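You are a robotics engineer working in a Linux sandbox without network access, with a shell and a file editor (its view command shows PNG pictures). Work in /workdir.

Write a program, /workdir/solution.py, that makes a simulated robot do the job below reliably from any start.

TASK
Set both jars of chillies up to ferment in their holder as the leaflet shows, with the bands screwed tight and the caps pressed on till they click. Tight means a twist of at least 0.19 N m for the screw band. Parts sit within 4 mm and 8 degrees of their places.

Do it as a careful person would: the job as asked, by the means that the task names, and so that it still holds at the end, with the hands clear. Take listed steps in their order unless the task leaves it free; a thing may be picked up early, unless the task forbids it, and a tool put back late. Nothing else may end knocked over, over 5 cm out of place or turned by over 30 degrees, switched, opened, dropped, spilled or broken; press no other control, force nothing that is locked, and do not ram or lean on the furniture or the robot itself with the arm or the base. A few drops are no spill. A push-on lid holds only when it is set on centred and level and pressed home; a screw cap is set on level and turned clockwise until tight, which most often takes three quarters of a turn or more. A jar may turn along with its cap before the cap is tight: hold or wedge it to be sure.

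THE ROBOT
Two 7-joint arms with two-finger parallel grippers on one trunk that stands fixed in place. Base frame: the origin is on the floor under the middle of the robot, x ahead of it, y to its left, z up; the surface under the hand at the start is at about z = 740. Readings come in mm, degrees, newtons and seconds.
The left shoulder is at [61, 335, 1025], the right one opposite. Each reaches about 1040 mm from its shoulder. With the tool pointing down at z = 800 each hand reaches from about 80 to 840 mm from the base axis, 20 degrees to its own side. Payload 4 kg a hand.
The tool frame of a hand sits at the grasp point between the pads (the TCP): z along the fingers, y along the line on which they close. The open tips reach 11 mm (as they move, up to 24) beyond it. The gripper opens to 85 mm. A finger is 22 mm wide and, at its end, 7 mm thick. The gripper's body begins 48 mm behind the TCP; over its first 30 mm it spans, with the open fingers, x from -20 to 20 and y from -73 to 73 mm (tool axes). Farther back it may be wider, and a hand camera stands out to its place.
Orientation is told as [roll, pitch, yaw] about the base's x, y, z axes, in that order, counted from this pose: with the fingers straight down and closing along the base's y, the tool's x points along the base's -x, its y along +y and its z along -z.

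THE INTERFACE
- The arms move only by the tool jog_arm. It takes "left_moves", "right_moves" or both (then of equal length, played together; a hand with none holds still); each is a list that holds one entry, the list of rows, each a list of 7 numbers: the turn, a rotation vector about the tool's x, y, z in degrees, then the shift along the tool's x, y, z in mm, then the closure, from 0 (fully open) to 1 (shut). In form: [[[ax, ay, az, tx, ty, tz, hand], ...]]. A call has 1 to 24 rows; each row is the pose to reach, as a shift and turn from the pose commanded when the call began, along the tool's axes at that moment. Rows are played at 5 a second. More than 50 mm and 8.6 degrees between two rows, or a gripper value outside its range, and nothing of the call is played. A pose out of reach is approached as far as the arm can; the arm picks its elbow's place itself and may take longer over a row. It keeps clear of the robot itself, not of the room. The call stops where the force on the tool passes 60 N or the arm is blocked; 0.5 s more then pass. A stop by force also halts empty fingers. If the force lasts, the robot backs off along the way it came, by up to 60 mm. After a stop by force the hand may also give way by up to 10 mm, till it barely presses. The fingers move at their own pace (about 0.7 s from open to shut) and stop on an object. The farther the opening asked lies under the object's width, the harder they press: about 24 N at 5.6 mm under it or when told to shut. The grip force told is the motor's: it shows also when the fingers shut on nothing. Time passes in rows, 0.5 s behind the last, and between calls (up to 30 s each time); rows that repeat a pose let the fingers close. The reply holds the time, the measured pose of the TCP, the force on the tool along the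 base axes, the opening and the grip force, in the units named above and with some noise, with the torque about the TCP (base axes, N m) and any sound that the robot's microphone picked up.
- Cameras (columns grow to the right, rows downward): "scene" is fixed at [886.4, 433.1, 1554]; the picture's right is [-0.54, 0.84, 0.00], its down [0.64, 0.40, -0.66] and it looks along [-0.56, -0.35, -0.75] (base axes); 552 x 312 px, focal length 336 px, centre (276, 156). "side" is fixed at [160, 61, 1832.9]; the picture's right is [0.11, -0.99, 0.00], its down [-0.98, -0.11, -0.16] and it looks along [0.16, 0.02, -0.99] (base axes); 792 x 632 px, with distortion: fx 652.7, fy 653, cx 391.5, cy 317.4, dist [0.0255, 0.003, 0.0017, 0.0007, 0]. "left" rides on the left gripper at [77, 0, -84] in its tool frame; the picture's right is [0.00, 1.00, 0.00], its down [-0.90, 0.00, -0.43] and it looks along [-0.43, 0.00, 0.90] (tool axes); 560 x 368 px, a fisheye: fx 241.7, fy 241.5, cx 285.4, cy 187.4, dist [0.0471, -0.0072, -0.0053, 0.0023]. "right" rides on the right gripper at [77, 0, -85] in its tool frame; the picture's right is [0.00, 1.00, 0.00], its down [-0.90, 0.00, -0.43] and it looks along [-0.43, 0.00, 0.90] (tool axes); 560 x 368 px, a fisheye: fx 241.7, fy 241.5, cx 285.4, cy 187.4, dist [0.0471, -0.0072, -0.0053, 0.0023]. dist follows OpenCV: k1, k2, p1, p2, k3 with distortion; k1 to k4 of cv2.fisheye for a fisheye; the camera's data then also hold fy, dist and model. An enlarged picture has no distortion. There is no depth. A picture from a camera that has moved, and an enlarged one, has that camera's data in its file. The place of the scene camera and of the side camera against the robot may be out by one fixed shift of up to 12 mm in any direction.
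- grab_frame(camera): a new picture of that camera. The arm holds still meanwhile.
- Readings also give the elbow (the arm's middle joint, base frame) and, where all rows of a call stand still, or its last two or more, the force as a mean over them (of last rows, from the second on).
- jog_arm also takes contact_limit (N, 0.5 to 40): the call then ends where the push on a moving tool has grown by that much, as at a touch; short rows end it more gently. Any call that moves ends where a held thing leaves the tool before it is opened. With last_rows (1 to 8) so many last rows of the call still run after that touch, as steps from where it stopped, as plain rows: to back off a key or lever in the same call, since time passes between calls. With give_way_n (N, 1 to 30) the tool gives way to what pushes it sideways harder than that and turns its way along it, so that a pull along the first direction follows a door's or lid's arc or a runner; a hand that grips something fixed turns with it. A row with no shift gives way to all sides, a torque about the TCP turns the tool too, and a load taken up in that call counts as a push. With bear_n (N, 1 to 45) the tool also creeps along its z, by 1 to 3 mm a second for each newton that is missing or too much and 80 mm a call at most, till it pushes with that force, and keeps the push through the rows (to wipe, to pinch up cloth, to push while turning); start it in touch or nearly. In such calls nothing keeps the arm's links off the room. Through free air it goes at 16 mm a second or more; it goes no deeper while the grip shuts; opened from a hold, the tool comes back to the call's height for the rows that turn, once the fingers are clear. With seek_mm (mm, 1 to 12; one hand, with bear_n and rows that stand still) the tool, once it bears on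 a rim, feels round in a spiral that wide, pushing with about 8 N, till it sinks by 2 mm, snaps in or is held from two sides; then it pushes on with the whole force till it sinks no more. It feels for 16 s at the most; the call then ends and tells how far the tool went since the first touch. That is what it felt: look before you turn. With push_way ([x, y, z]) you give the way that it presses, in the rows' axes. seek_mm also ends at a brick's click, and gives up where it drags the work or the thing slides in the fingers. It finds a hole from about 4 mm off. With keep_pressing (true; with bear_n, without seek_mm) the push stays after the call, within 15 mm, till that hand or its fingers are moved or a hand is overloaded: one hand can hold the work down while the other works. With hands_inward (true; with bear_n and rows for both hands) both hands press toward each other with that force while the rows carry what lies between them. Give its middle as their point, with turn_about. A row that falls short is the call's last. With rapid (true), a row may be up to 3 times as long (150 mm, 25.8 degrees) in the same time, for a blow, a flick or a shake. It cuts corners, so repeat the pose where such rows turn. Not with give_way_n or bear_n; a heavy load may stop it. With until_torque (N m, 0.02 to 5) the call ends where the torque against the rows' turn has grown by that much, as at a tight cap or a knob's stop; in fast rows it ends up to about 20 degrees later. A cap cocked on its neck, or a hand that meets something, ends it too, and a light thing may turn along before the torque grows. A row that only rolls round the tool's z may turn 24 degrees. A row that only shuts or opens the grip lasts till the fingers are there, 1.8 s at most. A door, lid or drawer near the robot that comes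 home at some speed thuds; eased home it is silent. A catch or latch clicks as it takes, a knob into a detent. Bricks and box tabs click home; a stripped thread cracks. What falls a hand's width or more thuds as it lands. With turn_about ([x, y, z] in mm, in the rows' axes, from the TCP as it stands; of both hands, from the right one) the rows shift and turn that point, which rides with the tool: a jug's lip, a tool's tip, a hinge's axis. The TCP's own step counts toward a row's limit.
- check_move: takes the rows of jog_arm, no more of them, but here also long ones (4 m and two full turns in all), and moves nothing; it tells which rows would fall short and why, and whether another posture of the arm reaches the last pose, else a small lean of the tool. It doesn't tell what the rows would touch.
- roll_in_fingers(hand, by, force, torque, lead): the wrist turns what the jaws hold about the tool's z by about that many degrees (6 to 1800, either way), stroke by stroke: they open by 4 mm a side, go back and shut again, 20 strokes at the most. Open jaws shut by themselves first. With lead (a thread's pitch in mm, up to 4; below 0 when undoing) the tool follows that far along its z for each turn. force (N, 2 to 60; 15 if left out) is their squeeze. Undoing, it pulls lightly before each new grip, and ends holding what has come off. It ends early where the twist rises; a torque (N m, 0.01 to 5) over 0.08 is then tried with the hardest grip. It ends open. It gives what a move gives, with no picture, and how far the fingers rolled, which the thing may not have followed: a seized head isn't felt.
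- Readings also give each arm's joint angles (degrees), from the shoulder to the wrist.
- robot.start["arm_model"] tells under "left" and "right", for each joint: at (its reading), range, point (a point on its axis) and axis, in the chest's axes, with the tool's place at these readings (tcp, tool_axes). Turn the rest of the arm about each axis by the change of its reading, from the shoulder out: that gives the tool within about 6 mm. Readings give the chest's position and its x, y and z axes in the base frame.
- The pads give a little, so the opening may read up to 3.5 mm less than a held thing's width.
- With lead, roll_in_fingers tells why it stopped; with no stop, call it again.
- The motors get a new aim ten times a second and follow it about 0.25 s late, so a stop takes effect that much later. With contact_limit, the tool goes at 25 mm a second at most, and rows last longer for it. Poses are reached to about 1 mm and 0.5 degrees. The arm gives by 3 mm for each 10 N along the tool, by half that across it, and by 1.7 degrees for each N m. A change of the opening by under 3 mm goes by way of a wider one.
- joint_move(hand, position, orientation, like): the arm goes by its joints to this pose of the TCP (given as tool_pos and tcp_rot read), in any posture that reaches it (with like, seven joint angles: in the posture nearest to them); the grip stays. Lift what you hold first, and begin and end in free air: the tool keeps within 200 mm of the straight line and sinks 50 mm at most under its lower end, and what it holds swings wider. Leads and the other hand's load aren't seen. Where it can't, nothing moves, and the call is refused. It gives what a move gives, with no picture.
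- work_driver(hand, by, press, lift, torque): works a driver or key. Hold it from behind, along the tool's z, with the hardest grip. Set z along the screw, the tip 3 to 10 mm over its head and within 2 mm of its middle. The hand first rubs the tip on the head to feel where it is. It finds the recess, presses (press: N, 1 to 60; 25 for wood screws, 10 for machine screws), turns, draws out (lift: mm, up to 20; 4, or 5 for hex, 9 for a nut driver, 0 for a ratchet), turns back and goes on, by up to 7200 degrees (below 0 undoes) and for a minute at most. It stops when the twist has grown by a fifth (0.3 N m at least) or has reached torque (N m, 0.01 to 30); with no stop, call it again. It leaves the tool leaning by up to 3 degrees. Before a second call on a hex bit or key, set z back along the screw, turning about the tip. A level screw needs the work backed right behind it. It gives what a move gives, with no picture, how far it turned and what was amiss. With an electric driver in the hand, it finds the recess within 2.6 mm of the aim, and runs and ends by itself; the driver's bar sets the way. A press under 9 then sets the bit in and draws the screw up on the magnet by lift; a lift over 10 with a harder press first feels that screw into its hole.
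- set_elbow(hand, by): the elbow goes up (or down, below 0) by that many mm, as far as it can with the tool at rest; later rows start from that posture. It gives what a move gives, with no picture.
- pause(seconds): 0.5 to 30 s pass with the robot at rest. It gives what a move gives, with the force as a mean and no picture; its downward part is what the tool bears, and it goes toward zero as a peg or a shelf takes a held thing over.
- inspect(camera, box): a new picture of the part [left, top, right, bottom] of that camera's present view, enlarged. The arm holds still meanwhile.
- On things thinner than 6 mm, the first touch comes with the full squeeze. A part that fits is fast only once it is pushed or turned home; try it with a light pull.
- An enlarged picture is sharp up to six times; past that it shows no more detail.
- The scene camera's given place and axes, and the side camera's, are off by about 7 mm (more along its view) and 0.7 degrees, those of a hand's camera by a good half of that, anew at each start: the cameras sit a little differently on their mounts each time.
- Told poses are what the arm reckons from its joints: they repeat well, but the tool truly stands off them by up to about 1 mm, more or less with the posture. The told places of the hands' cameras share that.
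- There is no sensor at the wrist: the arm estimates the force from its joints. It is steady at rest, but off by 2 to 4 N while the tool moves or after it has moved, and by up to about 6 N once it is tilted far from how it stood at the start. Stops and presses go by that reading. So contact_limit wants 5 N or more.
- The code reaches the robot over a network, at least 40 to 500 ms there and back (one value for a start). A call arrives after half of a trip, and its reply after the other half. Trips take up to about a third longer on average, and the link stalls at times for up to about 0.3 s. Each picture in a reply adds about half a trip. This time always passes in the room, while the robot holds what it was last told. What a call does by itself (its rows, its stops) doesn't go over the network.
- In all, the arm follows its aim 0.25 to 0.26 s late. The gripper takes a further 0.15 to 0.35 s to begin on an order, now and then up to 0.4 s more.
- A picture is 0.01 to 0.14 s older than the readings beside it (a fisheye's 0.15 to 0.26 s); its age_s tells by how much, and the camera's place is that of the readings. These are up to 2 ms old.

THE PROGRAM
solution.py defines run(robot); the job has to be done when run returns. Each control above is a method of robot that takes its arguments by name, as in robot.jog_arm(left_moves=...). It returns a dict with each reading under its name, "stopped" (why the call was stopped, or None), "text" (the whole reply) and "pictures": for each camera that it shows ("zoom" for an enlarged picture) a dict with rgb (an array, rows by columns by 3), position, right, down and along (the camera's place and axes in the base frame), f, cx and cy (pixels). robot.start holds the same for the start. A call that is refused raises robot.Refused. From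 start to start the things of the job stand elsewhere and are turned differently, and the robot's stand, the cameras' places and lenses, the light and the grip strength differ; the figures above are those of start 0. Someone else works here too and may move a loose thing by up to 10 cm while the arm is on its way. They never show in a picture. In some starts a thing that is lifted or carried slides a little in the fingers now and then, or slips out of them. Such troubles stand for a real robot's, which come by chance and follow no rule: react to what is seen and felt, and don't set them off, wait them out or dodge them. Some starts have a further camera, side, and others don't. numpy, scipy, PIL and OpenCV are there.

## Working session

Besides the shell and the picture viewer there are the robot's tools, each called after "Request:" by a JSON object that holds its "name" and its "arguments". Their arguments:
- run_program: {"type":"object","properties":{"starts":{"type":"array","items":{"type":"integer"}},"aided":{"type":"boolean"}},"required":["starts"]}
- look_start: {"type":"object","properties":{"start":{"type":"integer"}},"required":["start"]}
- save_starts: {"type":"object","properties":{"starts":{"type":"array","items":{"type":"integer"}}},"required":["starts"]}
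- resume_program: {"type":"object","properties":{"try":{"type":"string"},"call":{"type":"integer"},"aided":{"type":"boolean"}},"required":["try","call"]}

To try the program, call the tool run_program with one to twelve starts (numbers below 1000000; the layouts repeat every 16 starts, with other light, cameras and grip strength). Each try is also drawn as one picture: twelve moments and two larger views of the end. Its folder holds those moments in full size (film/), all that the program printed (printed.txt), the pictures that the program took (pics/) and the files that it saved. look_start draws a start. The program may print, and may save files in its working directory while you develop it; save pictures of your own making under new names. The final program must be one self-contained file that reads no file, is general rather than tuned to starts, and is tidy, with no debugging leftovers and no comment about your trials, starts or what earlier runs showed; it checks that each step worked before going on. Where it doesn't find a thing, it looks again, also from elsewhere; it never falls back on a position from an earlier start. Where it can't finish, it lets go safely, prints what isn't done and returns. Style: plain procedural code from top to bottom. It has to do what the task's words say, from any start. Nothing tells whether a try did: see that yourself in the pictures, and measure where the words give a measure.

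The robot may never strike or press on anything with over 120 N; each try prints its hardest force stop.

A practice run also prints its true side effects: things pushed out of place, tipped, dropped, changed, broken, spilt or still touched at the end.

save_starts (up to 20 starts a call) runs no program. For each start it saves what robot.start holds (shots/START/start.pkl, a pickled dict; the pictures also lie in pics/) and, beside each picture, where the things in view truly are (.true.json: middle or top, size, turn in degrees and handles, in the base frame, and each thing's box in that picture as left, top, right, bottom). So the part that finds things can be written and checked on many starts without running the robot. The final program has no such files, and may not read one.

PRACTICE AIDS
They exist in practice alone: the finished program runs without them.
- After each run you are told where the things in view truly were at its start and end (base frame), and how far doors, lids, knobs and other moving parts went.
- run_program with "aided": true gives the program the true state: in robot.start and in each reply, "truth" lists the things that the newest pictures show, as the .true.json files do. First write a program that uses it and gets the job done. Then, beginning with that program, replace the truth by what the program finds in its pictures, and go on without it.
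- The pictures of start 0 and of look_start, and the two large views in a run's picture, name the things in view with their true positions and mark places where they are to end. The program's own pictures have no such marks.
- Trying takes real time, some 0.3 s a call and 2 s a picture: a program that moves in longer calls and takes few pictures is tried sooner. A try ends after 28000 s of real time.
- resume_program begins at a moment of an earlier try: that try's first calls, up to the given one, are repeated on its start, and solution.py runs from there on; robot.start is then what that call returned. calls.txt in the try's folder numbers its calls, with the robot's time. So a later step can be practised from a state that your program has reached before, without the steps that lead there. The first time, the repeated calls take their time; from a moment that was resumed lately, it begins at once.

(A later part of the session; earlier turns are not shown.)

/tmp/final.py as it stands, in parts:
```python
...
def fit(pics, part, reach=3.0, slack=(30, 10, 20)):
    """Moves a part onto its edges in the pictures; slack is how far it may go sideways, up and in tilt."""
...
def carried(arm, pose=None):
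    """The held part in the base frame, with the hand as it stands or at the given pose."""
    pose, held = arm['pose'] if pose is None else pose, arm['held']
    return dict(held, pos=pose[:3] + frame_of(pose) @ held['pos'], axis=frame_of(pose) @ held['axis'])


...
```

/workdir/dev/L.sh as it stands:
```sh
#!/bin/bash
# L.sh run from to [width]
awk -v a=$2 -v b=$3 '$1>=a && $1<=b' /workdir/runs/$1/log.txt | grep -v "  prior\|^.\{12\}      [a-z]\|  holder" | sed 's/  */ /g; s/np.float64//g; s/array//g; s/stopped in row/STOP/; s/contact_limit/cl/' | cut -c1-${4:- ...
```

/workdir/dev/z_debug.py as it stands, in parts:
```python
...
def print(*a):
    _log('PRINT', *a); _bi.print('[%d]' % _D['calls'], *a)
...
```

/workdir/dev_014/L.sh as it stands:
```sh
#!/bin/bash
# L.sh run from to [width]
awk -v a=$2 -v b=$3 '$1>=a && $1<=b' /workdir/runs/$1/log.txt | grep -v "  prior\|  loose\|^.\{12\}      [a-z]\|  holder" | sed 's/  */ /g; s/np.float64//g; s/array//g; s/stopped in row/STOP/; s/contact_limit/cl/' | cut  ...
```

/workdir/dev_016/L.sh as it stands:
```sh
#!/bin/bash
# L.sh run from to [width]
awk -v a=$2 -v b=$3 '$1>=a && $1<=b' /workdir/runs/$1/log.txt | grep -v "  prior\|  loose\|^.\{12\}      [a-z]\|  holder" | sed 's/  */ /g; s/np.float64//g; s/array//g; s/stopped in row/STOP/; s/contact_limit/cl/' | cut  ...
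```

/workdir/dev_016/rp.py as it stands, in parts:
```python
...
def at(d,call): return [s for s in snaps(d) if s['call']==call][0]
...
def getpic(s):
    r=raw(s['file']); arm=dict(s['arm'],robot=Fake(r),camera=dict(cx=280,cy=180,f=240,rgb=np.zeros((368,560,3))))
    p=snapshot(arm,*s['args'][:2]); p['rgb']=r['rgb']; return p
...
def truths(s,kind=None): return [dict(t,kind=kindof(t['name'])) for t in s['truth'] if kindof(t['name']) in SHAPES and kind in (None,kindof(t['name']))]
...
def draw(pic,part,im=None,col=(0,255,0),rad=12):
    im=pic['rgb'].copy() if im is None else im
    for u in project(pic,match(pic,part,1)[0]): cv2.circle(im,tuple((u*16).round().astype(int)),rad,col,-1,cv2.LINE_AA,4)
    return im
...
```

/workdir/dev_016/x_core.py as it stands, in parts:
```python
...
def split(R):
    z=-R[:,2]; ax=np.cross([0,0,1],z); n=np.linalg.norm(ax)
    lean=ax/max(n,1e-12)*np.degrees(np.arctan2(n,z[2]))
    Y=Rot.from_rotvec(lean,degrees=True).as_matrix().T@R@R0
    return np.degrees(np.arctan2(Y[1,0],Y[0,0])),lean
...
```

```bash
cd /workdir && cat runs/017_start124/joints.txt
```

```text
1 right [300, -440, 1080, -324, 0, 0] [84, 17, 130, 108, -13, 83, -94] [89, -207, 1427] park
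3 left [450, 99, 1101, -90, 0, 0] [48, 20, 26, 73, -9, 89, -112] [163, 226, 1419] find_holder
5 left [570, 38, 1006, -90, 0, 0] [40, 42, 24, 55, -16, 86, -110] [280, 153, 1337] calibrate
7 left [571, 3, 907, -90, 0, 0] [43, 48, 23, 61, -18, 74, -112] [294, 121, 1305] calibrate
9 left [571, 2, 907, -180, 0, 0] [33, 47, 2, 60, -2, 73, -32] [320, 165, 1311] calibrate
11 left [571, 3, 907, -270, 0, 0] [24, 48, -18, 60, 14, 73, 49] [348, 206, 1305] calibrate
13 left [571, -33, 1006, -270, 0, 0] [30, 49, -18, 40, 14, 92, 49] [339, 179, 1302] calibrate
15 left [466, 10, 936, -360, 0, 0] [16, 39, -39, 80, 25, 69, 122] [314, 263, 1354] travel
18 left [520, 127, 1080, -90, 0, 0] [35, 27, 20, 66, -9, 88, -107] [220, 225, 1400] go_to_view
20 left [520, 327, 1080, -90, 0, 0] [16, 21, 24, 76, -8, 85, -83] [209, 294, 1417] go_to_view
22 left [300, 439, 1080, -90, 0, 0] [9, -8, 28, 107, 4, 80, -71] [3, 345, 1442] park
23 right [570, 10, 907, -270, 0, 0] [57, 57, 60, 60, -47, 85, -98] [261, -37, 1250] calibrate
25 right [570, -26, 1006, -270, 0, 0] [54, 50, 63, 54, -43, 95, -98] [260, -73, 1291] calibrate
27 right [570, 9, 907, -180, 0, 0] [52, 52, 44, 60, -34, 79, -14] [274, -71, 1279] calibrate
29 right [571, 46, 1006, -90, 0, 0] [44, 50, 27, 38, -20, 95, 62] [297, -106, 1291] calibrate
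31 right [570, 10, 907, -90, 0, 0] [46, 49, 27, 60, -21, 75, 69] [289, -106, 1298] calibrate
34 right [521, -108, 1080, -270, 0, 0] [59, 39, 71, 65, -37, 98, -88] [208, -106, 1349] go_to_view
36 right [521, -308, 1079, -270, 0, 0] [44, 32, 73, 77, -31, 92, -65] [233, -180, 1378] go_to_view
38 right [521, -108, 1080, -270, 0, 0] [58, 39, 71, 65, -37, 98, -88] [209, -106, 1349] go_to_view
49 right [520, -308, 1079, -270, 0, 0] [43, 32, 73, 76, -31, 93, -65] [234, -181, 1378] go_to_view
60 right [299, -440, 1080, -270, 0, 0] [86, 16, 131, 107, -12, 83, -42] [85, -213, 1429] park
61 left [521, 127, 1080, -90, 0, 0] [31, 27, 14, 66, -6, 88, -109] [226, 235, 1400] go_to_view
72 left [521, 327, 1080, -90, 0, 0] [12, 21, 18, 75, -6, 85, -85] [208, 304, 1418] go_to_view
77 left [431, 322, 1080, -270, 0, 0] [-7, 9, -10, 91, 1, 80, 87] [121, 343, 1441] go_to_view
81 left [610, 142, 1080, -270, 0, 0] [15, 41, -12, 42, 8, 98, 68] [326, 266, 1345] go_to_view
84 left [301, 440, 1080, -270, 0, 0] [-22, -6, 2, 106, 0, 80, 114] [15, 318, 1443] park
85 right [431, -303, 1080, -90, 0, 0] [126, -18, 106, 92, 18, 83, 68] [145, -424, 1426] go_to_view
```

```bash
cd /workdir && dev/L.sh 016_start113 68 122 170 | grep -v "loose"; echo; echo; dev/L.sh 016_start115 106 200 150 | grep -v "loose\|MEAS"
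```

```text
 68 107.0 grasp (([ 469.4, -281.8, 814.3, -270. , 0. , -0. , 0. ]), 76) cpu 0.3
 69 110.7 mv r [ 469.3 -282.4 913.5 -269.9 -0. 0.1] e [-0.1 -0.6 -0.4] F [-0.2, 1.7, 2.0] Tz 0.17 w 76.2 
 70 110.7 MEAS green jar 0.73 tilt 0 -> e 0.62 c 0.98 green jar [ 468.8 -281.2 749.5] tilt 0.4 score 0.62 | err [-0.5 0.7 -0.5] tilt 0 yaw 54.0
 71 110.7 CLOSE green jar [ 468.4 -280.8 749. ] tilt 0.3 score 0.59 | err [-0.7 1. -1. ] tilt 0 yaw 54.0 cpu 0.7
 72 110.7 grasp (([ 468.4, -280.8, 814.3, -270. , 0. , -0. , 0. ]), 76) cpu 0.2
 73 113.5 mv r [ 468.1 -281.5 880.4 -269.9 -0. 0.1] e [-0.3 -0.7 0. ] F [0.1, 1.2, 2.0] Tz -0.08 w 76.2 
 75 117.3 mv r [ 469.4 -281.8 814.4 -269.9 -0. 0.1] e [ 0.5 -0.6 0.1] F [-0.3, 0.4, 0.0] Tz 0.11 w 75.8 {'cl': 8} 
 76 119.5 mv r [ 469.3 -281.7 814.6 -269.9 -0. 0.1] e F [-0.3, 0.7, -0.6] Tz 0.12 w 57.7 
 77 120.5 mv r [ 468.8 -281.3 844.1 -269.9 -0. 0.1] e [-0.3 0.1 -0.2] F [-0.1, 0.7, -1.2] Tz -0.05 w 57.7 
 78 124.2 PRINT green jar: the green jar slipped out of the fingers
 79 125.4 mv r [ 481.6 -49. 922.2 -182. -0.3 -0.2] e [ 0.3 -0.6 0.1] F [-0.3, -0.4, -0.7] Tz 0.05 w 0.0 
 80 129.3 mv r [ 470. -107.1 1079.6 -269.8 -0.1 -0.1] e [ 0.3 0.3 -0.1] F [0.0, 1.1, -0.3] Tz 0.05 w 0.0 
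 82 132.8 mv r [ 470.6 -307.5 1079.2 -269.8 -0.1 -0.1] e [-0.3 -0.1 -0.5] F [1.9, 1.0, -0.6] Tz 0.07 w 0.0 
 84 136.4 mv r [ 299.3 -439.2 1079.7 -270.1 0.1 -0.2] e [-0.7 0.8 -0.3] F [0.5, 0.5, 1.4] Tz 0.15 w 0.0 
 85 139.0 mv l [ 468.7 126.9 1079.3 -90. 0. -0. ] e [ 0.3 -0.7 -0.4] F [-0.3, 1.2, -0.4] Tz 0.29 w 85.1 
 87 142.5 mv l [ 467. 327.5 1079.2 -90.1 -0.1 -0.1] e [-0.1 -0.1 -0.5] F [0.1, 0.2, 1.0] Tz 0.15 w 85.1 
 89 149.2 mv l [ 376.9 322.1 1079.4 -270. -0.1 -0.1] e [-0.1 0.1 -0.3] F [0.5, -0.1, 0.4] Tz 0.01 w 85.1 
 91 152.8 mv l [ 557.9 142.5 1079.5 -269.9 -0. 0.1] e [-0.2 -0.7 -0.2] F [-0.9, 0.8, 0.3] Tz -0.03 w 85.1 
 93 157.3 mv l [ 301.1 440. 1079.9 -270. 0. 0.1] e [ 1.1 0. -0.1] F [0.8, -0.5, -0.3] Tz 0.08 w 85.1 
 94 162.7 mv r [ 381.5 -302.3 1080. -90.1 -0.1 0.3] e [0.4 0.7 0.3] F [0.0, 1.3, 1.8] Tz 0.04 w 0.0 
 96 162.7 MEAS green jar 0.63 tilt 0 -> e 0.78 c 1.00 green jar [ 479.9 -141.6 748.9] tilt 0.2 score 0.78 | err [-2. 0.5 -1.1] tilt 0 yaw 80.0
 97 162.7 grasp (([ 479.9, -141.6, 814.3, -90. , 0. , -0. , 0. ]), 76) cpu 0.3
 98 168.3 mv r [ 479.5 -141.2 913.4 -89.9 -0. 0.2] e [-0.4 0.4 0.1] F [0.3, 0.0, -0.3] Tz 0.01 w 76.2 
 99 168.3 MEAS green jar 0.78 tilt 0 -> e 0.80 c 1.00 green jar [ 481. -142.9 749. ] tilt 0.3 score 0.80 | err [-0.7 -0.8 -1. ] tilt 0 yaw 80.0
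 100 168.3 CLOSE green jar [ 480.9 -143. 748.7] tilt 0.4 score 0.81 | err [-0.8 -0.9 -1.3] tilt 0 yaw 80.0 cpu 0.5
 101 168.3 grasp (([ 480.9, -143. , 814.3, -90. , 0. , -0. , 0. ]), 76) cpu 0.3
 102 171.1 mv r [ 480.2 -142.9 880.1 -89.9 -0. 0.2] e [-0.7 0.1 -0.1] F [1.4, -1.5, 1.0] Tz 0.04 w 76.2 
 104 175.0 mv r [ 481.2 -142.9 814.1 -89.9 -0. 0.3] e [ 0.2 -0. -0.2] F [-1.1, 0.1, -0.4] Tz 0.02 w 76.2 {'cl': 8} 
 105 177.3 mv r [ 481.3 -142.9 814.2 -89.9 0.2 -0.1] e F [-1.0, -1.1, -0.6] Tz 0.02 w 57.4 
 106 178.3 mv r [ 481.4 -143.3 844.5 -90. 0.2 0. ] e [ 0.3 -0.4 0.3] F [0.5, -1.6, -2.4] Tz 0.12 w 57.4 
 107 182.2 mv r [ 481.3 -44.7 882.3 -179.8 0.2 0.1] e [-0.1 -0.1 -0. ] F [0.0, 1.5, -1.1] Tz -0.03 w 57.4 
 108 182.2 HELD green jar [481.6 -44.4 817.3] tilt 0.7 score 0.75 | err [-1.1 0.1 -0.7] tilt 0 yaw -10.0 tool [ 0.5 -0.1 65. ] [0.1 0.4]
 109 182.2 TARGET [519.1 -44.6] pocket [519.1 -44.6]
 110 184.7 mv r [ 517.8 -44.3 849.9 -180.3 -0.3 -0.1] e [-0.6 -0.1 -0.1] F [-1.0, -0.3, -2.0] Tz 0.07 w 57.4 
 111 187.7 mv r [ 518.8 -44.7 826.3 -180.3 -0.3 -0.1] e [ 0.5 -0.5 2.2] F [0.1, -2.0, -1.8] Tz 0.01 w 57.4 {'cl': 6} STOP 9 (right hand): the force on the tool changed by
 111 187.7 LOWER above 2.3 foot [519.4 -44.9 -0.7]
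 112 189.3 mv r [ 519.1 -44.6 826.4 -180.3 -0.3 -0.1] e F [0.0, -1.3, 0.2] Tz -0.06 w 71.8 
 113 190.6 mv r [ 518.4 -44.9 861.9 -180.3 -0.3 -0.2] e [-0.4 -0.2 0.6] F [-1.1, -0.6, -1.4] Tz 0.02 w 71.8 
 114 192.4 mv r [ 503.9 -43.6 929.8 -180.3 -0.3 -0.1] e [ 0. 0.9 -0.7] F [1.4, 1.3, 0.2] Tz 0.1 w 71.8 
 115 192.4 PLACED green jar [520.3 -43.9 762. ] tilt 0.1 score 0.49 | err [-0.7 1.1 -0. ] tilt 0 yaw -10.0 shift [ 1.2 0.6 -0. ]
 115 192.4 ===== red jar red jar
 116 196.8 mv r [ 301.8 -439.1 1079.7 -180.3 -0.3 -0.1] e [ 1.8 0.9 -0.3] F [-1.7, -0.6, -1.5] Tz 0.06 w 71.8 
 117 196.8 grasp (([ 362.4, 359.1, 814.3, -270. , 0. , -0. , 0. ]), 76) cpu 0.1
 118 200.5 mv l [ 362.9 359.1 913.8 -269.9 -0. 0.1] e [0.5 0. 0.1] F [-0.3, 0.1, 0.6] Tz 0.1 w 76.2 
 119 200.5 MEAS red jar 0.70 tilt 1 -> e 0.70 c 0.96 red jar [363.2 359.8 747.5] tilt 0.1 score 0.67 | err [ 0.2 1.8 -2.5] tilt 0 yaw -66.0
 120 200.5 CLOSE red jar [363.2 359.9 747.1] tilt 0.1 score 0.69 | err [ 0.2 1.9 -2.9] tilt 0 yaw -66.0 cpu 0.8
 121 200.5 grasp (([ 363.2, 359.9, 814.3, -270. , 0. , -0. , 0. ]), 76) cpu 0.2
 122 203.4 mv l [ 362.8 360.4 878.3 -269.9 -0. 0.1] e [-0.4 0.5 -0.2] F [0.5, 0.2, 1.1] Tz 0.08 w 76.2 


 106 164.9 PLACED red jar [519.9 215.1 762. ] tilt 0.0 score 0.50 | err [-1.1 0.1 -0. ] tilt 0 yaw 176.0 shift [ 0.8 0.5 -0. ]
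 106 164.9 ===== red jar weight
 107 164.9 grasp (([602. , 349.2, 789.9, -60. , 0. , -0. , 0. ]), 32) cpu 0.3
 108 170.0 mv l [602.4 349.4 858. -59.7 0.1 0.3] e [0.4 0.2 0. ] F [-0.7, -1.2, -0.9] Tz 0.02 w 32.3 
 110 170.0 CLOSE weight [602. 349. 750.3] tilt 0.1 score 0.92 | err [-1. 0.1 0.3] tilt 0 yaw -76.0 cpu 0.4
 111 170.0 grasp (([602. , 349. , 789.9, -60. , 0. , -0. , 0. ]), 32) cpu 0.3
 112 172.4 mv l [601.7 349.1 812.4 -59.7 0.1 0.3] e [-0.3 0.1 0.2] F [0.3, 0.2, -0.9] Tz 0.04 w 32.3 
 114 174.4 mv l [601.9 349.3 789.7 -60.2 0.2 0.3] e [-0.2 0.3 -0.2] F [-0.2, -0.4, 0.5] Tz 0.07 w 32.3 {'cl': 8} 
 115 175.8 mv l [601.9 349.2 790. -60.2 0.1 0.3] e F [-0.1, -1.2, 0.2] Tz 0.06 w 13.9 
 116 176.8 PRINT red jar: the weight slipped out of the fingers
 118 178.8 mv l [601.9 349. 858.3 -60.2 0.1 0.3] e [-0.3 -0.1 -1.7] F [1.1, 0.5, -2.0] Tz -0.02 w 0.0 
 118 178.8 mv l [601.9 349. 858.3 -60.2 0.1 0.3] e [-0.3 -0.1 -1.7] F [1.1, 0.5, -2.0] Tz -0.02 w 0.0 
 119 182.3 mv l [ 298.1 439.6 1079.7 -60.1 0. -0.1] e [-1.9 -0.4 -0.3] F [-0.3, -0.7, -0.6] Tz 0.02 w 0.0 
 120 182.3 grasp (([ 531. , -240.5, 784.5, -270.3, 28.2, -0.2, 0. ]), 32) cpu 0.2
 121 186.2 mv r [ 531.8 -266.9 857.8 -270.6 28.1 -0.3] e [ 1. -0.4 -0.2] F [-1.3, 1.3, -1.9] Tz -0.23 w 32.3 
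 126 186.2 CLOSE weight [ 529.9 -221.6 749.8] tilt 28.3 score 0.96 | err [-0.2 0.3 1.2] tilt 28 yaw 43.0 cpu 2.1
 127 186.2 grasp (([ 529.7, -240.5, 784.9, -270.6, 28.3, -0.3, 0. ]), 32) cpu 0.3
 128 190.9 mv r [ 529.7 -251.3 804.2 -270.6 28.1 -0.3] e [ 0.1 -0.4 -0.1] F [-0.8, 0.1, -1.5] Tz -0.13 w 32.3 
 130 192.8 mv r [ 530.6 -240.6 785.1 -270.6 28.2 -0.3] e [ 1. -0.3 0.3] F [-1.5, -0.1, -1.0] Tz -0.17 w 32.3 {'cl': 8} 
 131 194.4 mv r [ 530.6 -240.5 785.1 -270.6 28.2 -0.3] e F [-1.6, -0.4, -1.1] Tz -0.15 w 13.9 
 132 195.4 mv r [ 530. -240.5 814.9 -270.5 28.1 -0.2] e [ 0.1 -0.1 0. ] F [-1.4, 1.2, -2.7] Tz -0.28 w 13.9 
 133 197.7 mv r [ 479.9 -110.7 815.5 -270.6 0. -0. ] e [ 0.5 -0.4 0.2] F [0.5, -1.1, 0.1] Tz -0.12 w 13.9 
 134 197.7 HELD weight [ 479.5 -111.5 775.5] tilt 0.3 score 0.78 | err [-0.6 0.4 0.5] tilt 0 yaw 46.0 tool [ 0.8 0.4 40. ] [0.1 0.3]
 135 198.8 mv r [ 479.5 -109.3 799.8 -270.6 -0.3 0.3] e [-0.4 0.2 -0.2] F [-0.1, 0.1, 0.1] Tz 0.0 w 13.9 
 136 200.7 mv r [ 480. -109.6 790.6 -270.6 -0.3 0.3] e [ 0.1 -0.1 3.4] F [0.5, -0.9, 0.1] Tz -0.07 w 13.9 {'cl': 6} STOP 5 (right hand): the force on 
 136 200.7 LOWER above 3.6 foot [ 479.4 -110.6 -11.4]
 137 202.3 mv r [ 480. -109.6 790.6 -270.6 -0.3 0.3] e F [0.6, -0.7, -0.4] Tz -0.08 w 18.7 
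 138 203.4 mv r [ 479.5 -109.7 825.5 -270.6 -0.2 0.3] e [-0.5 -0.1 -0.1] F [0.9, 2.1, -0.2] Tz -0.12 w 18.7 
 138 203.4 PRINT red jar: the weight is handed over by way of the board
 139 204.6 mv r [ 479.4 -110. 865.3 -270.6 -0.3 0.3] e [-0.1 -0.3 -0.2] F [-1.0, 0.9, -1.9] Tz -0.12 w 18.7 
 140 204.6 grasp (([ 479.4, -110.6, 789.9, -270. , 0. , -0. , 0. ]), 32) cpu 0.2
 141 206.5 mv r [ 479.7 -110.9 857.9 -270.1 0.4 0.2] e [ 0.3 -0.3 -0.1] F [-0.4, -0.1, -0.2] Tz 0.1 w 31.6 
 143 206.5 CLOSE weight [ 479.7 -110.4 750.7] tilt 0.3 score 0.96 | err [-0.3 -0.4 0.7] tilt 0 yaw 46.0 cpu 1.1
 144 206.5 grasp (([ 479.7, -110.4, 789.9, -270. , 0. , -0. , 0. ]), 32) cpu 0.2
 145 209.5 mv r [ 480. -110.7 812.6 -270.1 0.4 0.2] e [ 0.3 -0.3 -0.1] F [-1.7, 0.9, -1.5] Tz -0.07 w 31.6 
 147 211.5 mv r [ 479.4 -110. 790.4 -270.1 -0. -0.2] e [-0.1 0.3 0.5] F [-1.0, -0.8, 0.1] Tz 0.07 w 31.6 {'cl': 8} 
 148 213.1 mv r [ 479.3 -110. 790.4 -270.1 -0. -0.2] e F [-1.2, -0.9, 0.2] Tz 0.05 w 13.9 
 149 214.1 mv r [ 479.8 -110.1 819.9 -270. -0. -0.2] e [ 0.3 0.1 -0.1] F [0.0, -0.3, -2.1] Tz -0.08 w 13.9 
 150 215.7 mv r [ 479.5 -110.2 815.2 -270.1 -0. -0.2] e [ 0.3 -0.1 -0.2] F [0.3, 0.6, -0.1] Tz 0.06 w 13.9 
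 151 215.7 HELD weight [ 478.8 -110.1 775.4] tilt 0.1 score 0.78 | err [-0.2 -0.1 0.4] tilt 0 yaw 46.0 tool [-0.1 0.8 39.8] [ 0.1 -0.1]
 152 216.8 mv r [ 480.1 -110.3 800. -270.1 -0. -0.2] e [0.1 0.1 0.2] F [-0.9, 0.0, 0.2] Tz 0.11 w 13.9 
 153 218.7 mv r [ 479.9 -110.3 790. -270.1 -0. -0.2] e [-0.1 0.1 3.4] F [0.1, 0.1, 0.9] Tz 0.05 w 13.9 {'cl': 6} STOP 5 (right hand): the force on the
 153 218.7 LOWER above 3.2 foot [ 479.2 -110.2 -11.8]
 154 220.0 mv r [ 479.9 -110.3 790. -270.1 -0. -0.2] e F [0.5, 0.1, 0.3] Tz 0.04 w 18.7 
 155 221.2 mv r [ 480.3 -110.5 825.2 -270.1 -0. -0.2] e [ 0.4 -0.2 0.2] F [-0.2, 1.3, -1.8] Tz -0.29 w 18.7 
 155 221.2 PRINT red jar: the weight is handed over by way of the board
 156 222.4 mv r [ 480.2 -110.2 865.6 -270.1 -0. -0.3] e [-0.1 0.3 0.4] F [-0.3, -1.4, -1.8] Tz -0.22 w 18.7 
 157 222.4 grasp (([ 479.2, -110.2, 789.9, -300. , 0. , -0. , 0. ]), 32) cpu 0.2
 158 224.9 mv r [ 479.1 -109.9 857.5 -299.6 -0.1 0.2] e [-0.1 0.3 -0.5] F [0.1, 0.5, -0.1] Tz -0.11 w 31.6 
 160 224.9 CLOSE weight [ 479.9 -110.4 750.7] tilt 0.3 score 0.96 | err [-0.2 -0.4 0.7] tilt 0 yaw 46.0 cpu 1.0
 161 224.9 grasp (([ 479.9, -110.4, 789.9, -300. , 0. , -0. , 0. ]), 32) cpu 0.2
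 162 227.8 mv r [ 479.7 -110.6 812. -299.6 -0.1 0.2] e [-0.2 -0.2 -0.7] F [-1.1, -1.8, -0.1] Tz -0.09 w 31.6 
 164 229.8 mv r [ 479.9 -110. 789.6 -300. -0.1 0.2] e [ 0. 0.3 -0.3] F [-0.3, 0.4, 1.4] Tz -0.02 w 31.6 {'cl': 8} 
 165 231.1 mv r [ 479.9 -110. 789.6 -300.1 -0.1 0.3] e F [-0.5, 0.4, 1.0] Tz -0.02 w 13.9 
 166 232.1 mv r [ 479.7 -109.7 820.2 -300. -0.1 0.2] e [-0.2 0.5 0.4] F [-0.9, -0.1, -1.8] Tz -0.12 w 13.9 
 167 233.7 mv r [ 478.7 -110.4 814.6 -300.1 -0.1 0.3] e [-0.8 -0.3 0. ] F [-0.8, -0.5, -0.5] Tz 0.0 w 13.9 
 168 233.7 HELD weight [ 478.4 -110.6 775.6] tilt 0.3 score 0.79 | err [-0.7 0.4 0.6] tilt 0 yaw 46.0 tool [ 0.2 -0. 39. ] [0.4 0.5]
 169 234.9 mv r [ 479.3 -110.4 798.4 -300. 0.3 0.7] e [-0.5 -0.3 -0.6] F [-0.7, 0.2, -0.4] Tz -0.04 w 13.9 
 170 236.8 mv r [ 479.8 -110. 789.8 -300.1 0.3 0.7] e [0. 0.1 3.1] F [-0.8, -0.6, -0.2] Tz -0.07 w 13.9 {'cl': 6} STOP 5 (right hand): the force on th
 170 236.8 LOWER above 3.8 foot [ 479.3 -110. -11.2]
 171 238.4 mv r [ 479.9 -110. 789.8 -300.1 0.3 0.7] e F [-0.6, -0.6, -0.7] Tz -0.09 w 18.7 
 172 239.5 mv r [ 479.9 -109.8 824.8 -300.1 0.3 0.5] e [0.1 0.2 0. ] F [0.6, 0.0, -1.6] Tz -0.18 w 18.7 
 172 239.5 PRINT red jar: the weight is handed over by way of the board
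 173 240.7 mv r [ 479.4 -109.4 865.3 -300.1 0.2 0.6] e [-0.5 0.4 0.5] F [1.1, -0.8, -1.2] Tz -0.21 w 18.7 
 174 244.8 mv r [ 302.5 -439.4 1081.7 -300. -0.3 0.2] e [2.5 0.6 1.7] F [0.2, 1.7, 1.4] Tz -0.03 w 18.7 
 175 244.8 grasp (([ 479.3, -110. , 789.9, -75. , 0. , -0. , 0. ]), 32) cpu 0.3
 176 250.1 mv l [ 478.2 -110.1 855.9 -75.1 -0.1 0.2] e [-1.1 -0.1 -2.1] F [-0.8, 0.1, -0.8] Tz 0.17 w 32.0 
 178 250.1 CLOSE weight [ 478.6 -110.3 750.5] tilt 0.1 score 0.98 | err [-1.4 -0.3 0.5] tilt 0 yaw 46.0 cpu 0.6
 179 250.1 grasp (([ 478.6, -110.3, 789.9, -75. , 0. , -0. , 0. ]), 32) cpu 0.3
 180 252.8 mv l [ 478.1 -110.3 811.6 -75.1 -0.1 0.1] e [-0.5 -0. -0.8] F [-0.3, 0.4, -1.2] Tz 0.1 w 32.0 
 182 254.8 mv l [ 478.5 -110.7 789.1 -75.1 -0.1 0.1] e [-0.1 -0.4 -0.8] F [1.3, 1.6, 0.8] Tz 0.02 w 32.0 {'cl': 8} 
 183 256.4 mv l [ 479.1 -110.3 788.9 -75.1 0.2 -0.3] e F [-0.9, 0.8, -0.3] Tz 0.0 w 13.9 
 184 257.3 mv l [ 478.6 -110. 819.2 -75.1 0.2 -0.3] e [ 0. 0.4 -0.5] F [0.6, 0.4, -0.6] Tz -0.13 w 13.9 
 185 261.9 mv l [ 480.9 214.1 939.8 -179.6 0.2 0. ] e [-0.2 -0.5 0.8] F [-0.6, 0.4, -1.6] Tz 0.09 w 13.9 
 186 261.9 HELD weight [479.9 214.4 900.9] tilt 0.8 score 0.80 | err [-1.1 -0.8 0.9] tilt 1 yaw -59.0 tool [-1. -0.2 38.9] [0.2 0.6]
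 187 261.9 TARGET [519. 215.1] pocket [519. 215.1]
 188 264.1 mv l [ 519.1 215. 906. -180. -0.5 -0.2] e [-0.8 -0.3 0.1] F [-0.3, -0.4, -0.1] Tz 0.12 w 13.9 
 189 266.5 mv l [ 519.6 215.1 880. -180. -0.5 -0.2] e [-0. -0.1 0.2] F [0.2, -0.2, -0.4] Tz 0.22 w 13.9 {'cl': 6} 
 189 266.5 LOWER above 0.1 foot [518.7 214.9 79.1]
 190 267.9 mv l [ 519.6 215. 879.9 -180. -0.5 -0.3] e F [0.1, 0.2, 0.4] Tz 0.21 w 18.7 
 191 269.0 mv l [ 519.2 215.3 914.8 -180. -0.5 -0.3] e [-0.4 0.1 -0.1] F [0.1, 0.3, -1.0] Tz 0.04 w 18.7 
 192 270.6 mv l [ 511.1 215.1 944.9 -180. 0.2 0.1] e [-0.2 -0. -0.1] F [0.6, 0.1, -1.2] Tz 0.02 w 18.7 
 193 270.6 PLACED weight [519.1 216.3 832.6] tilt 0.1 score 0.98 | err [-0.9 0.2 0.6] tilt 0 yaw -57.0 shift [0.1 1.1 0.6]
 193 270.6 ===== green jar weight
 194 274.6 mv l [ 468.8 277.5 1080.4 -90.1 -0. -0.3] e [-0. 0.1 0.7] F [-0.6, 0.2, -1.3] Tz -0.08 w 18.7 
 197 274.6 grasp (([ 601.6, 348.1, 789.9, -150. , 0. , -0. , 0. ]), 32) cpu 0.4
 198 280.0 mv l [ 600.6 348.3 857.4 -149.9 0. 0.1] e [-1. 0.2 -0.6] F [0.7, 1.6, 0.0] Tz -0.14 w 32.0 
 200 280.0 CLOSE weight [602. 347.5 750.5] tilt 0.1 score 0.97 | err [-1. -0.5 0.5] tilt 0 yaw -67.0 cpu 0.5
```

```bash
cd /workdir && dev/L.sh 016_start115 500 520 190 | grep -v "loose"; echo; dev/L.sh 016_start122 155 175 190 | grep -v "loose"; echo;  dev/L.sh 016_start123 328 342 190 | grep -v "loose"
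```

```text
 500 754.8 MEAS cap 0.98 tilt 22 -> e 0.98 c 1.00 cap [ 635.9 -147. 747.5] tilt 21.2 score 0.95 | err [-1. -0. 0.] tilt 22 yaw -111.0
 501 754.8 CLOSE cap [ 635.9 -147.1 747.6] tilt 21.4 score 0.97 | err [-0.9 -0. 0.2] tilt 22 yaw -111.0 cpu 0.4
 502 754.8 grasp (([ 645.2, -146.9, 771.3, -193.9, -0.4, 21.4, 0. ]), 57) cpu 0.3
 503 757.6 mv r [ 629.1 -156.5 858.3 -193.8 -0.2 21.3] e [-0.1 -0.5 0.3] F [1.1, 0.4, -0.7] Tz -0.2 w 57.5 
 504 757.6 MEAS cap 0.97 tilt 21 -> e 1.00 c 1.00 cap [ 635.9 -147.2 748. ] tilt 21.6 score 0.97 | err [-0.9 -0.2 0.6] tilt 22 yaw -111.0
 505 757.6 CLOSE cap [ 635.9 -147.2 748. ] tilt 21.6 score 1.00 | err [-0.9 -0.2 0.6] tilt 22 yaw -111.0 cpu 0.4
 506 757.6 grasp (([ 641.4, -146. , 772.8, -192.8, -3.1, 11.1, 0. ]), 57) cpu 0.3
 507 760.4 mv r [ 652.1 -142.9 857.7 -193. -2.9 11.2] e [-0.3 -0. -0.3] F [-0.5, 0.1, -1.3] Tz -0.22 w 57.5 
 508 760.4 MEAS cap 1.00 tilt 22 -> e 0.95 c 1.00 cap [ 636.1 -147.2 747.5] tilt 21.1 score 0.92 | err [-0.8 -0.2 0.1] tilt 22 yaw -111.0
 509 760.4 CLOSE cap [ 636.1 -147.2 747.6] tilt 21.3 score 0.95 | err [-0.7 -0.2 0.2] tilt 22 yaw -111.0 cpu 0.4
 509 760.4 PRINT green jar: no clear grasp of the cap was found
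 510 762.4 mv r [ 652. -143.8 897.7 -193. -3. 11.3] e [-0.3 -0.9 -0.2] F [1.2, 0.6, -1.0] Tz -0.14 w 57.5 
 511 762.4 grasp (([ 645.3, -147.1, 771.3, -14.2, -0.3, 21.3, 0. ]), 57) cpu 0.4
 513 770.1 mv r [ 629.6 -156.2 858. -14.1 -0.5 21.3] e [-0.1 -0. 0. ] F [-0.5, -0.3, 1.0] Tz -0.07 w 57.5 
 514 770.1 MEAS cap 1.00 tilt 21 -> e 0.91 c 1.00 cap [ 636. -146.9 749.6] tilt 23.3 score 0.88 | err [-0.6 0.2 2.1] tilt 22 yaw -111.0
 515 770.1 CLOSE cap [ 636.1 -146.9 749.4] tilt 22.8 score 0.88 | err [-0.6 0.2 2. ] tilt 22 yaw -111.0 cpu 0.3
 516 770.1 grasp (([ 641.7, -145.4, 774.2, -11.3, -3.6, 11.6, 0. ]), 57) cpu 0.3
 517 772.3 mv r [ 653. -141.4 858.3 -11.6 -3.7 11.5] e [-0.3 0.5 0.3] F [-1.3, -1.9, 1.0] Tz -0.12 w 57.5 
 518 772.3 MEAS cap 0.88 tilt 23 -> e 0.88 c 1.00 cap [ 636.1 -146.6 749.2] tilt 23.3 score 0.85 | err [-0.5 0.5 1.7] tilt 22 yaw -111.0
 519 772.3 CLOSE cap [ 636.1 -146.6 749. ] tilt 23.1 score 0.86 | err [-0.5 0.5 1.6] tilt 22 yaw -111.0 cpu 0.3
 520 772.3 grasp (([ 641.9, -145.2, 773.7, -11.9, -3.5, 11.8, 0. ]), 57) cpu 0.3

 155 228.6 mv l [ 513. -45.8 945. -180.1 0.1 0.1] e [-0.1 0. -0. ] F [0.3, -1.1, -0.8] Tz -0.08 w 19.6 
 156 228.6 PLACED weight [519.7 -45.7 833.5] tilt 0.1 score 0.97 | err [ 0.7 -0.6 1.5] tilt 0 yaw -40.0 shift [-1.1 0.2 1.5]
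 156 228.6 ===== green jar lid
 157 232.7 mv l [ 298.9 440.3 1079.3 -180.1 -0.1 0. ] e [-1.1 0.3 -0.7] F [0.3, -2.7, -0.3] Tz -0.1 w 19.6 
 158 232.7 grasp (([ 411.7, 26.1, 785.8, -120. , 0. , -0. , 0. ]), 38) cpu 0.3
 159 237.6 mv r [ 411.7 27.1 857.8 -120. -0.1 0. ] e [ 0. 1. -0.2] F [1.7, 0.0, 1.2] Tz -0.09 w 38.4 
 160 237.6 MEAS lid 0.94 tilt 0 -> e 0.98 c 1.00 lid [412.3 26.5 750.1] tilt 0.2 score 0.98 | err [0.2 0.5 0.1] tilt 0 yaw -95.0
 161 237.6 CLOSE lid [412.3 26.5 750.1] tilt 0.2 score 0.98 | err [0.2 0.5 0.1] tilt 0 yaw -95.0 cpu 0.6
 162 237.6 grasp (([ 412.3, 26.5, 785.8, -120. , 0. , -0. , 0. ]), 38) cpu 0.3
 163 240.4 mv r [ 412.3 27.7 809.8 -120. -0.2 0.1] e [ 0. 1.2 -0.1] F [2.0, -0.5, 1.3] Tz 0.13 w 38.4 
 165 242.9 mv r [ 412.2 27.7 789.3 -120. -0.2 0.1] e [0. 1. 3.5] F [1.0, 0.0, 2.0] Tz 0.08 w 38.4 {'cl': 8} STOP 6 (right hand): the force on the tool changed by as muc 
 165 242.9 PRINT green jar: the fingers met something beside the lid
 166 244.9 mv r [ 410.7 26.5 828.3 -120. -0.2 0.1] e [-1.5 -1.2 -1. ] F [1.1, 0.8, -0.4] Tz -0.02 w 38.4 
 167 244.9 grasp (([412.3, 26.5, 785.8, -30. , 0. , -0. , 0. ]), 38) cpu 0.3
 168 249.0 mv r [413. 26.7 858.7 -30.1 0.3 -0.2] e [0.7 0.2 0.7] F [0.6, 0.0, 0.8] Tz 0.12 w 38.4 
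 169 249.0 MEAS lid 1.00 tilt 0 -> e 0.97 c 1.00 lid [412.5 25.7 749.7] tilt 0.2 score 0.97 | err [ 0.5 -0.3 -0.3] tilt 0 yaw -95.0
 170 249.0 CLOSE lid [412.5 25.7 749.7] tilt 0.2 score 0.97 | err [ 0.5 -0.3 -0.3] tilt 0 yaw -95.0 cpu 0.8
 171 249.0 grasp (([412.5, 25.7, 785.8, -30. , 0. , -0. , 0. ]), 38) cpu 0.3
 172 251.9 mv r [413.4 25.8 809.8 -30.2 0.2 -0.2] e [0.9 0.1 0.3] F [0.1, -0.7, 0.4] Tz -0.03 w 38.4 
 174 254.0 mv r [412.7 25.4 786. -30.2 0.2 -0.2] e [ 0.3 -0.3 0.2] F [1.4, 0.6, 0.4] Tz 0.16 w 38.4 {'cl': 8} 
 175 255.7 mv r [412.7 25.4 786.1 -30.2 -0.1 0.2] e F [1.9, -0.1, 1.5] Tz 0.23 w 18.4 

 328 563.4 mv r [ 379.7 112.8 817.5 -164.7 0.2 -0. ] e [-0.3 -0.9 0.3] F [-1.2, -0.5, 1.3] Tz 0.06 w 50.0 {'cl': 8} 
 329 565.1 mv r [ 379.8 112.8 817.6 -164.7 0.2 -0. ] e F [-0.2, 0.0, 1.4] Tz 0.09 w 32.0 
 330 566.2 mv r [ 379.6 113.3 847.5 -164.7 0.2 -0. ] e [-0.3 -0.1 0.2] F [1.9, 0.4, 0.2] Tz -0.35 w 30.8 
 331 567.4 PRINT green jar: the cup slipped out of the fingers
 332 568.7 mv r [ 379.9 114. 921.4 -164.7 0.5 -0.3] e [-0.9 -1.4 -4.5] F [1.0, 0.9, -1.0] Tz 0.03 w 0.0 
 333 573.0 mv r [ 300.2 -440.1 1081. -164.7 -0. -0.2] e [ 0.2 -0.1 1. ] F [-0.8, 2.9, 0.7] Tz -0.17 w 0.0 
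 334 573.0 grasp (([ 393. , 221.4, 817.2, -225. , 0. , -0. , 0. ]), 50) cpu 0.3
 335 577.0 mv l [ 393. 220.9 882.8 -224.8 0.2 0.1] e [ 0. -0.5 -0.3] F [-0.2, 0.1, -0.2] Tz 0.02 w 50.0 
 336 577.0 MEAS cup 0.99 tilt 0 -> e 1.00 c 1.00 cup [394.1 222.7 749.7] tilt 0.1 score 1.00 | err [ 1.1 0.6 -0.3] tilt 0 yaw -123.0
 338 577.0 MEAS cup 0.89 tilt 0 -> e 0.99 c 1.00 cup [381.6 113.1 749.3] tilt 0.1 score 0.99 | err [ 1.6 0.1 -0.7] tilt 0 yaw 60.0
 338 577.0 CLOSE cup [394.1 222.7 749.7] tilt 0.1 score 1.00 | err [ 1.1 0.6 -0.3] tilt 0 yaw -123.0 cpu 3.9
 339 577.0 grasp (([ 394.1, 222.7, 817.2, -225. , 0. , -0. , 0. ]), 50) cpu 0.3
 340 584.1 mv l [ 393.8 222.8 850.2 -224.8 0.2 0.1] e [-0.3 0.1 -0.7] F [-1.6, 0.2, 0.5] Tz -0.04 w 50.0 
 342 586.9 mv l [ 394.1 222. 816.8 -225.2 0.1 -0.1] e [-0.2 -0.5 -0.4] F [0.1, -1.0, 3.5] Tz -0.02 w 50.0 {'cl': 8} 
```

```bash
cd /workdir && for f in runs/*/log.txt; do grep -H -B3 "slipped out" $f | sed 's/  */ /g; s#runs/##; s#/log.txt##' | cut -c1-130; done | head -90; ls runs | wc -l; ls runs | tr '\n' ' '
```

```text
016_start113- 75 117.3 mv r [ 469.4 -281.8 814.4 -269.9 -0. 0.1] e [ 0.5 -0.6 0.1] F [-0.3, 0.4, 0.0] Tz 0.11 w 75.8 {'contact_lim
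016_start113- 76 119.5 mv r [ 469.3 -281.7 814.6 -269.9 -0. 0.1] e F [-0.3, 0.7, -0.6] Tz 0.12 w 57.7 
016_start113- 77 120.5 mv r [ 468.8 -281.3 844.1 -269.9 -0. 0.1] e [-0.3 0.1 -0.2] F [-0.1, 0.7, -1.2] Tz -0.05 w 57.7 
016_start113: 78 124.2 PRINT green jar: the green jar slipped out of the fingers
016_start115- 112 172.4 mv l [601.7 349.1 812.4 -59.7 0.1 0.3] e [-0.3 0.1 0.2] F [0.3, 0.2, -0.9] Tz 0.04 w 32.3 
016_start115- 114 174.4 mv l [601.9 349.3 789.7 -60.2 0.2 0.3] e [-0.2 0.3 -0.2] F [-0.2, -0.4, 0.5] Tz 0.07 w 32.3 {'contact_limi
016_start115- 115 175.8 mv l [601.9 349.2 790. -60.2 0.1 0.3] e F [-0.1, -1.2, 0.2] Tz 0.06 w 13.9 
016_start115: 116 176.8 PRINT red jar: the weight slipped out of the fingers
016_start123- 328 563.4 mv r [ 379.7 112.8 817.5 -164.7 0.2 -0. ] e [-0.3 -0.9 0.3] F [-1.2, -0.5, 1.3] Tz 0.06 w 50.0 {'contact_l
016_start123- 329 565.1 mv r [ 379.8 112.8 817.6 -164.7 0.2 -0. ] e F [-0.2, 0.0, 1.4] Tz 0.09 w 32.0 
016_start123- 330 566.2 mv r [ 379.6 113.3 847.5 -164.7 0.2 -0. ] e [-0.3 -0.1 0.2] F [1.9, 0.4, 0.2] Tz -0.35 w 30.8 
016_start123: 331 567.4 PRINT green jar: the cup slipped out of the fingers
59
002_start0 003_start0 004_start0 004_start12 004_start3 005_start1 005_start10 005_start11 005_start13 005_start15 005_start2 005_start7 006_start14 007_start14 007_start4 008_start14 008_start30 008_start46 009_start30 010_start30 011_start30 012_start30 013_start0 013_start12 013_start14 013_start3 014_start101 014_start102 014_start103 014_start104 014_start105 014_start106 014_start107 014_start108 014_start109 014_start110 014_start111 014_start99 015_start0 015_start102 015_start103 015_start106 015_start107 015_start108 015_start111 015_start99 016_start112 016_start113 016_start114 016_start115 016_start116 016_start118 016_start119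 016_start122 016_start123 016_start124 016_start126 016_start127 017_start124 
```

```bash
cd /workdir && grep -il "slip" runs/*/printed.txt; grep -H "left the tool" runs/*/log.txt | sed 's/  */ /g; s#runs/##; s#/log.txt##' | cut -c1-210 | head -20; echo; grep -h "HELD" runs/016*/log.txt | awk '{print $4}' | sort | uniq -c; python3 - <<'E'
import glob,re
for f in sorted(glob.glob('/workdir/runs/016*/log.txt')):
    L=open(f).read().split('\n')
    for i,l in enumerate(L):
        if 'HELD' in l:
            p=[x for x in L[i-3:i] if 'prior' in x][-1]
            a=[float(x) for x in re.findall(r'-?\d+\.\d*',p.split('prior')[1])]
            b=[float(x) for x in re.findall(r'-?\d+\.\d*',l.split('tool')[1])]
            d=[round(y-x,1) for x,y in zip(a,b)]
            if max(abs(v) for v in d[:3])>2.5 or max(abs(v) for v in d[3:])>4: print(f[14:26],l.split()[0],l.split()[3],d,l.split('score')[1][:50])
E
```

```text
runs/016_start113/printed.txt
runs/016_start115/printed.txt
runs/016_start123/printed.txt
011_start30:go [570.9 163. 924.6] left [570.3 161.4 923.6] yaw -276.0 [-0.2 0.1] q7 57.8 F [-0.9, 1.0, 0.1] T [-0.24, -0.11, -0.05] w 41.2 0.0 t 202.8 ['stopped in row 1 (left hand): the held thing left the too

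     24 band
     24 bell
     24 cap
     24 cup
     26 green
     24 lid
     12 red
     34 weight
016_start113 203 lid [-1.2, 0.5, 4.0, -1.0, -0.4]  0.62 | err [-1.9  0.1 -5.1] tilt 18 yaw 111.0 too
016_start115 208 weight [-0.2, 0.2, 4.6, -0.3, 0.2]  0.85 | err [-1.   0.   0.3] tilt 0 yaw -100.0 too
016_start124 274 weight [-7.6, -1.2, 3.2, 15.6, 4.6]  0.64 | err [ 0.1 -0.7  1. ] tilt 17 yaw -2.0 tool
016_start124 417 lid [0.2, 0.6, -3.2, -0.3, 0.1]  1.00 | err [ 0.6 -0.1  0.1] tilt 0 yaw -68.0 tool
```

```bash
cd /workdir && dev/L.sh 016_start113 190 216 190 | grep -v "loose"; python3 - <<'E'
exec(open('/workdir/dev/rp.py').read())
s=at('016_start113',203); pic=getpic(s)
print(truths(s,'lid'))
part=carried(s['arm']); 
im=draw(pic,part)
best=fit([pic],part,2,(10,10,10)); print(best)
cv2.imwrite('/tmp/m.png',im[:,:,::-1])
E
```

```text
 190 298.1 mv r [ 511.5 -43.8 944.8 -180.4 0.1 -0.2] e [ 0.1 0.5 -0.2] F [0.7, -0.9, -0.2] Tz -0.01 w 18.9 
 191 298.1 PLACED weight [519.6 -44.2 832.4] tilt 0.2 score 0.93 | err [-1.4 -0.2 0.4] tilt 0 yaw -126.0 shift [0.4 0.1 0.4]
 191 298.1 ===== green jar lid
 192 298.1 grasp (([ 294.1, -283.3, 775.4, -180. , -0. , 14.9, 0. ]), 38) cpu 0.2
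 193 301.7 mv r [ 309.9 -284.5 859.1 -179.8 -0.4 15. ] e [ 0.5 -1.2 1.1] F [-1.1, 0.7, -0.2] Tz 0.08 w 37.7 
 194 301.7 MEAS lid 0.93 tilt 5 -> e 0.98 c 1.00 lid [ 288.2 -281.8 741.4] tilt 5.4 score 0.98 | err [-0.9 0.1 -0.6] tilt 6 yaw 114.0
 195 301.7 CLOSE lid [ 288.3 -281.8 741.5] tilt 5.4 score 0.98 | err [-0.8 0.1 -0.6] tilt 6 yaw 114.0 cpu 0.9
 196 301.7 grasp (([ 293.2, -281.7, 776.5, -178. , -0.5, 14.6, 0. ]), 38) cpu 0.1
 197 304.9 mv r [ 300.3 -281.8 803.2 -177.9 -0.9 14.7] e [ 0.4 -0.4 0.9] F [-1.4, -0.5, -1.2] Tz 0.09 w 37.7 
 199 307.2 mv r [ 294.1 -282.5 778.3 -177.9 -0.9 14.7] e [ 0.5 -0.7 1.1] F [0.6, 1.3, -0.6] Tz 0.14 w 37.7 {'cl': 8} 
 200 308.8 mv r [ 293.9 -282.6 778.4 -177.9 -0.5 14.5] e F [-0.3, 0.6, 0.4] Tz 0.02 w 18.9 
 201 309.9 mv r [ 294. -282.2 807.9 -177.9 -0.5 14.5] e [ 0.3 -0.2 0.4] F [-0.4, 0.5, -0.5] Tz 0.1 w 18.9 
 202 313.7 mv r [ 481.6 -44.6 944. -180. 0.2 0. ] e [ 0.5 -0.2 0.5] F [-0.4, 1.9, 0.2] Tz 0.09 w 18.5 
 203 313.7 HELD lid [484.5 -44.9 903.7] tilt 21.3 score 0.62 | err [-1.9 0.1 -5.1] tilt 18 yaw 111.0 tool [ 2.9 0.5 40.3] [-20.8 -0.4]
 204 313.7 TARGET [519.3 -44.4] pocket [519.3 -44.4]
 206 319.0 mv r [ 519.8 -56.8 931.1 -267.7 21.4 0.5] e [-0.2 -0.5 0.5] F [-1.2, 2.0, 0.4] Tz 0.08 w 18.5 
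 207 320.4 mv r [ 519.7 -56.2 905.2 -267.7 21.4 0.6] e [-0.3 0.1 -0.4] F [-0.4, -0.2, 0.4] Tz 0.07 w 18.5 
 208 322.0 mv r [ 520. -56.9 892.1 -267.7 21.5 0.6] e [ 0.1 -0.6 0.3] F [-0.3, 2.0, 0.8] Tz 0.03 w 18.5 {'cl': 6} 
 208 322.0 LOWER above 0.6 foot [519.2 -44.9 91.6]
 209 323.4 mv r [ 520.1 -56.9 892.1 -267.7 21.4 0.5] e F [-0.6, 1.6, 0.8] Tz 0.1 w 33.7 
 210 324.7 mv r [ 520.3 -57. 927.4 -267.7 21.4 0.5] e [ 0.4 -0.7 0.6] F [-0.7, 1.3, 0.9] Tz -0.01 w 33.7 
 211 326.7 mv r [ 519. -29.3 948.7 -267.4 0. -0.1] e [ 0.3 -0. 0.2] F [-0.3, 0.2, 0.6] Tz 0.01 w 33.7 
 212 326.7 PLACED lid [520.7 -43.1 855.5] tilt 0.1 score 0.97 | err [-0.3 1. -0.5] tilt 0 yaw 24.0 shift [ 1.4 1.4 -0.5]
 212 326.7 ===== red jar lid
 213 331.4 mv r [ 300.7 -439.3 1080.7 -267.4 0.1 0. ] e [0.7 0.7 0.7] F [-1.2, -0.3, -0.1] Tz 0.04 w 33.7 
 214 331.4 grasp (([ 411. , 102.8, 785.8, -165. , 0. , -0. , 0. ]), 38) cpu 0.4
 215 336.5 mv l [ 411. 102.1 858.9 -165.1 -0.3 0.1] e [ 0. -0.7 0.9] F [-0.8, 0.5, 1.1] Tz 0.17 w 37.7 
 216 336.5 MEAS lid 0.90 tilt 0 -> e 0.98 c 1.00 lid [413.4 102.5 750. ] tilt 0.1 score 0.98 | err [ 0.4 0.5 -0. ] tilt 0 yaw 111.0
[{'name': 'grommet lid', 'centre': [413.0, 102.0, 762.0], 'size': [49.0, 49.0, 24.0], 'yaw': 111.0, 'tilt': 0, 'foot_top_z': [750.0, 774.0], 'kind': 'lid'}, {'name': 'grommet lid', 'centre': [482.0, -45.0, 920.0], 'size': [49.0, 49.0, 24.0], 'yaw': 111.0, 'tilt': 18, 'foot_top_z': [899.0, 941.0], 'kind': 'lid'}]
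{'kind': 'lid', 'pos': array([485.23, -44.72, 908.03]), 'axis': array([-0.31, -0.  ,  0.95]), 'edges': np.float64(0.0), 'colours': np.float64(0.0), 'score': np.float64(0.0)}
```

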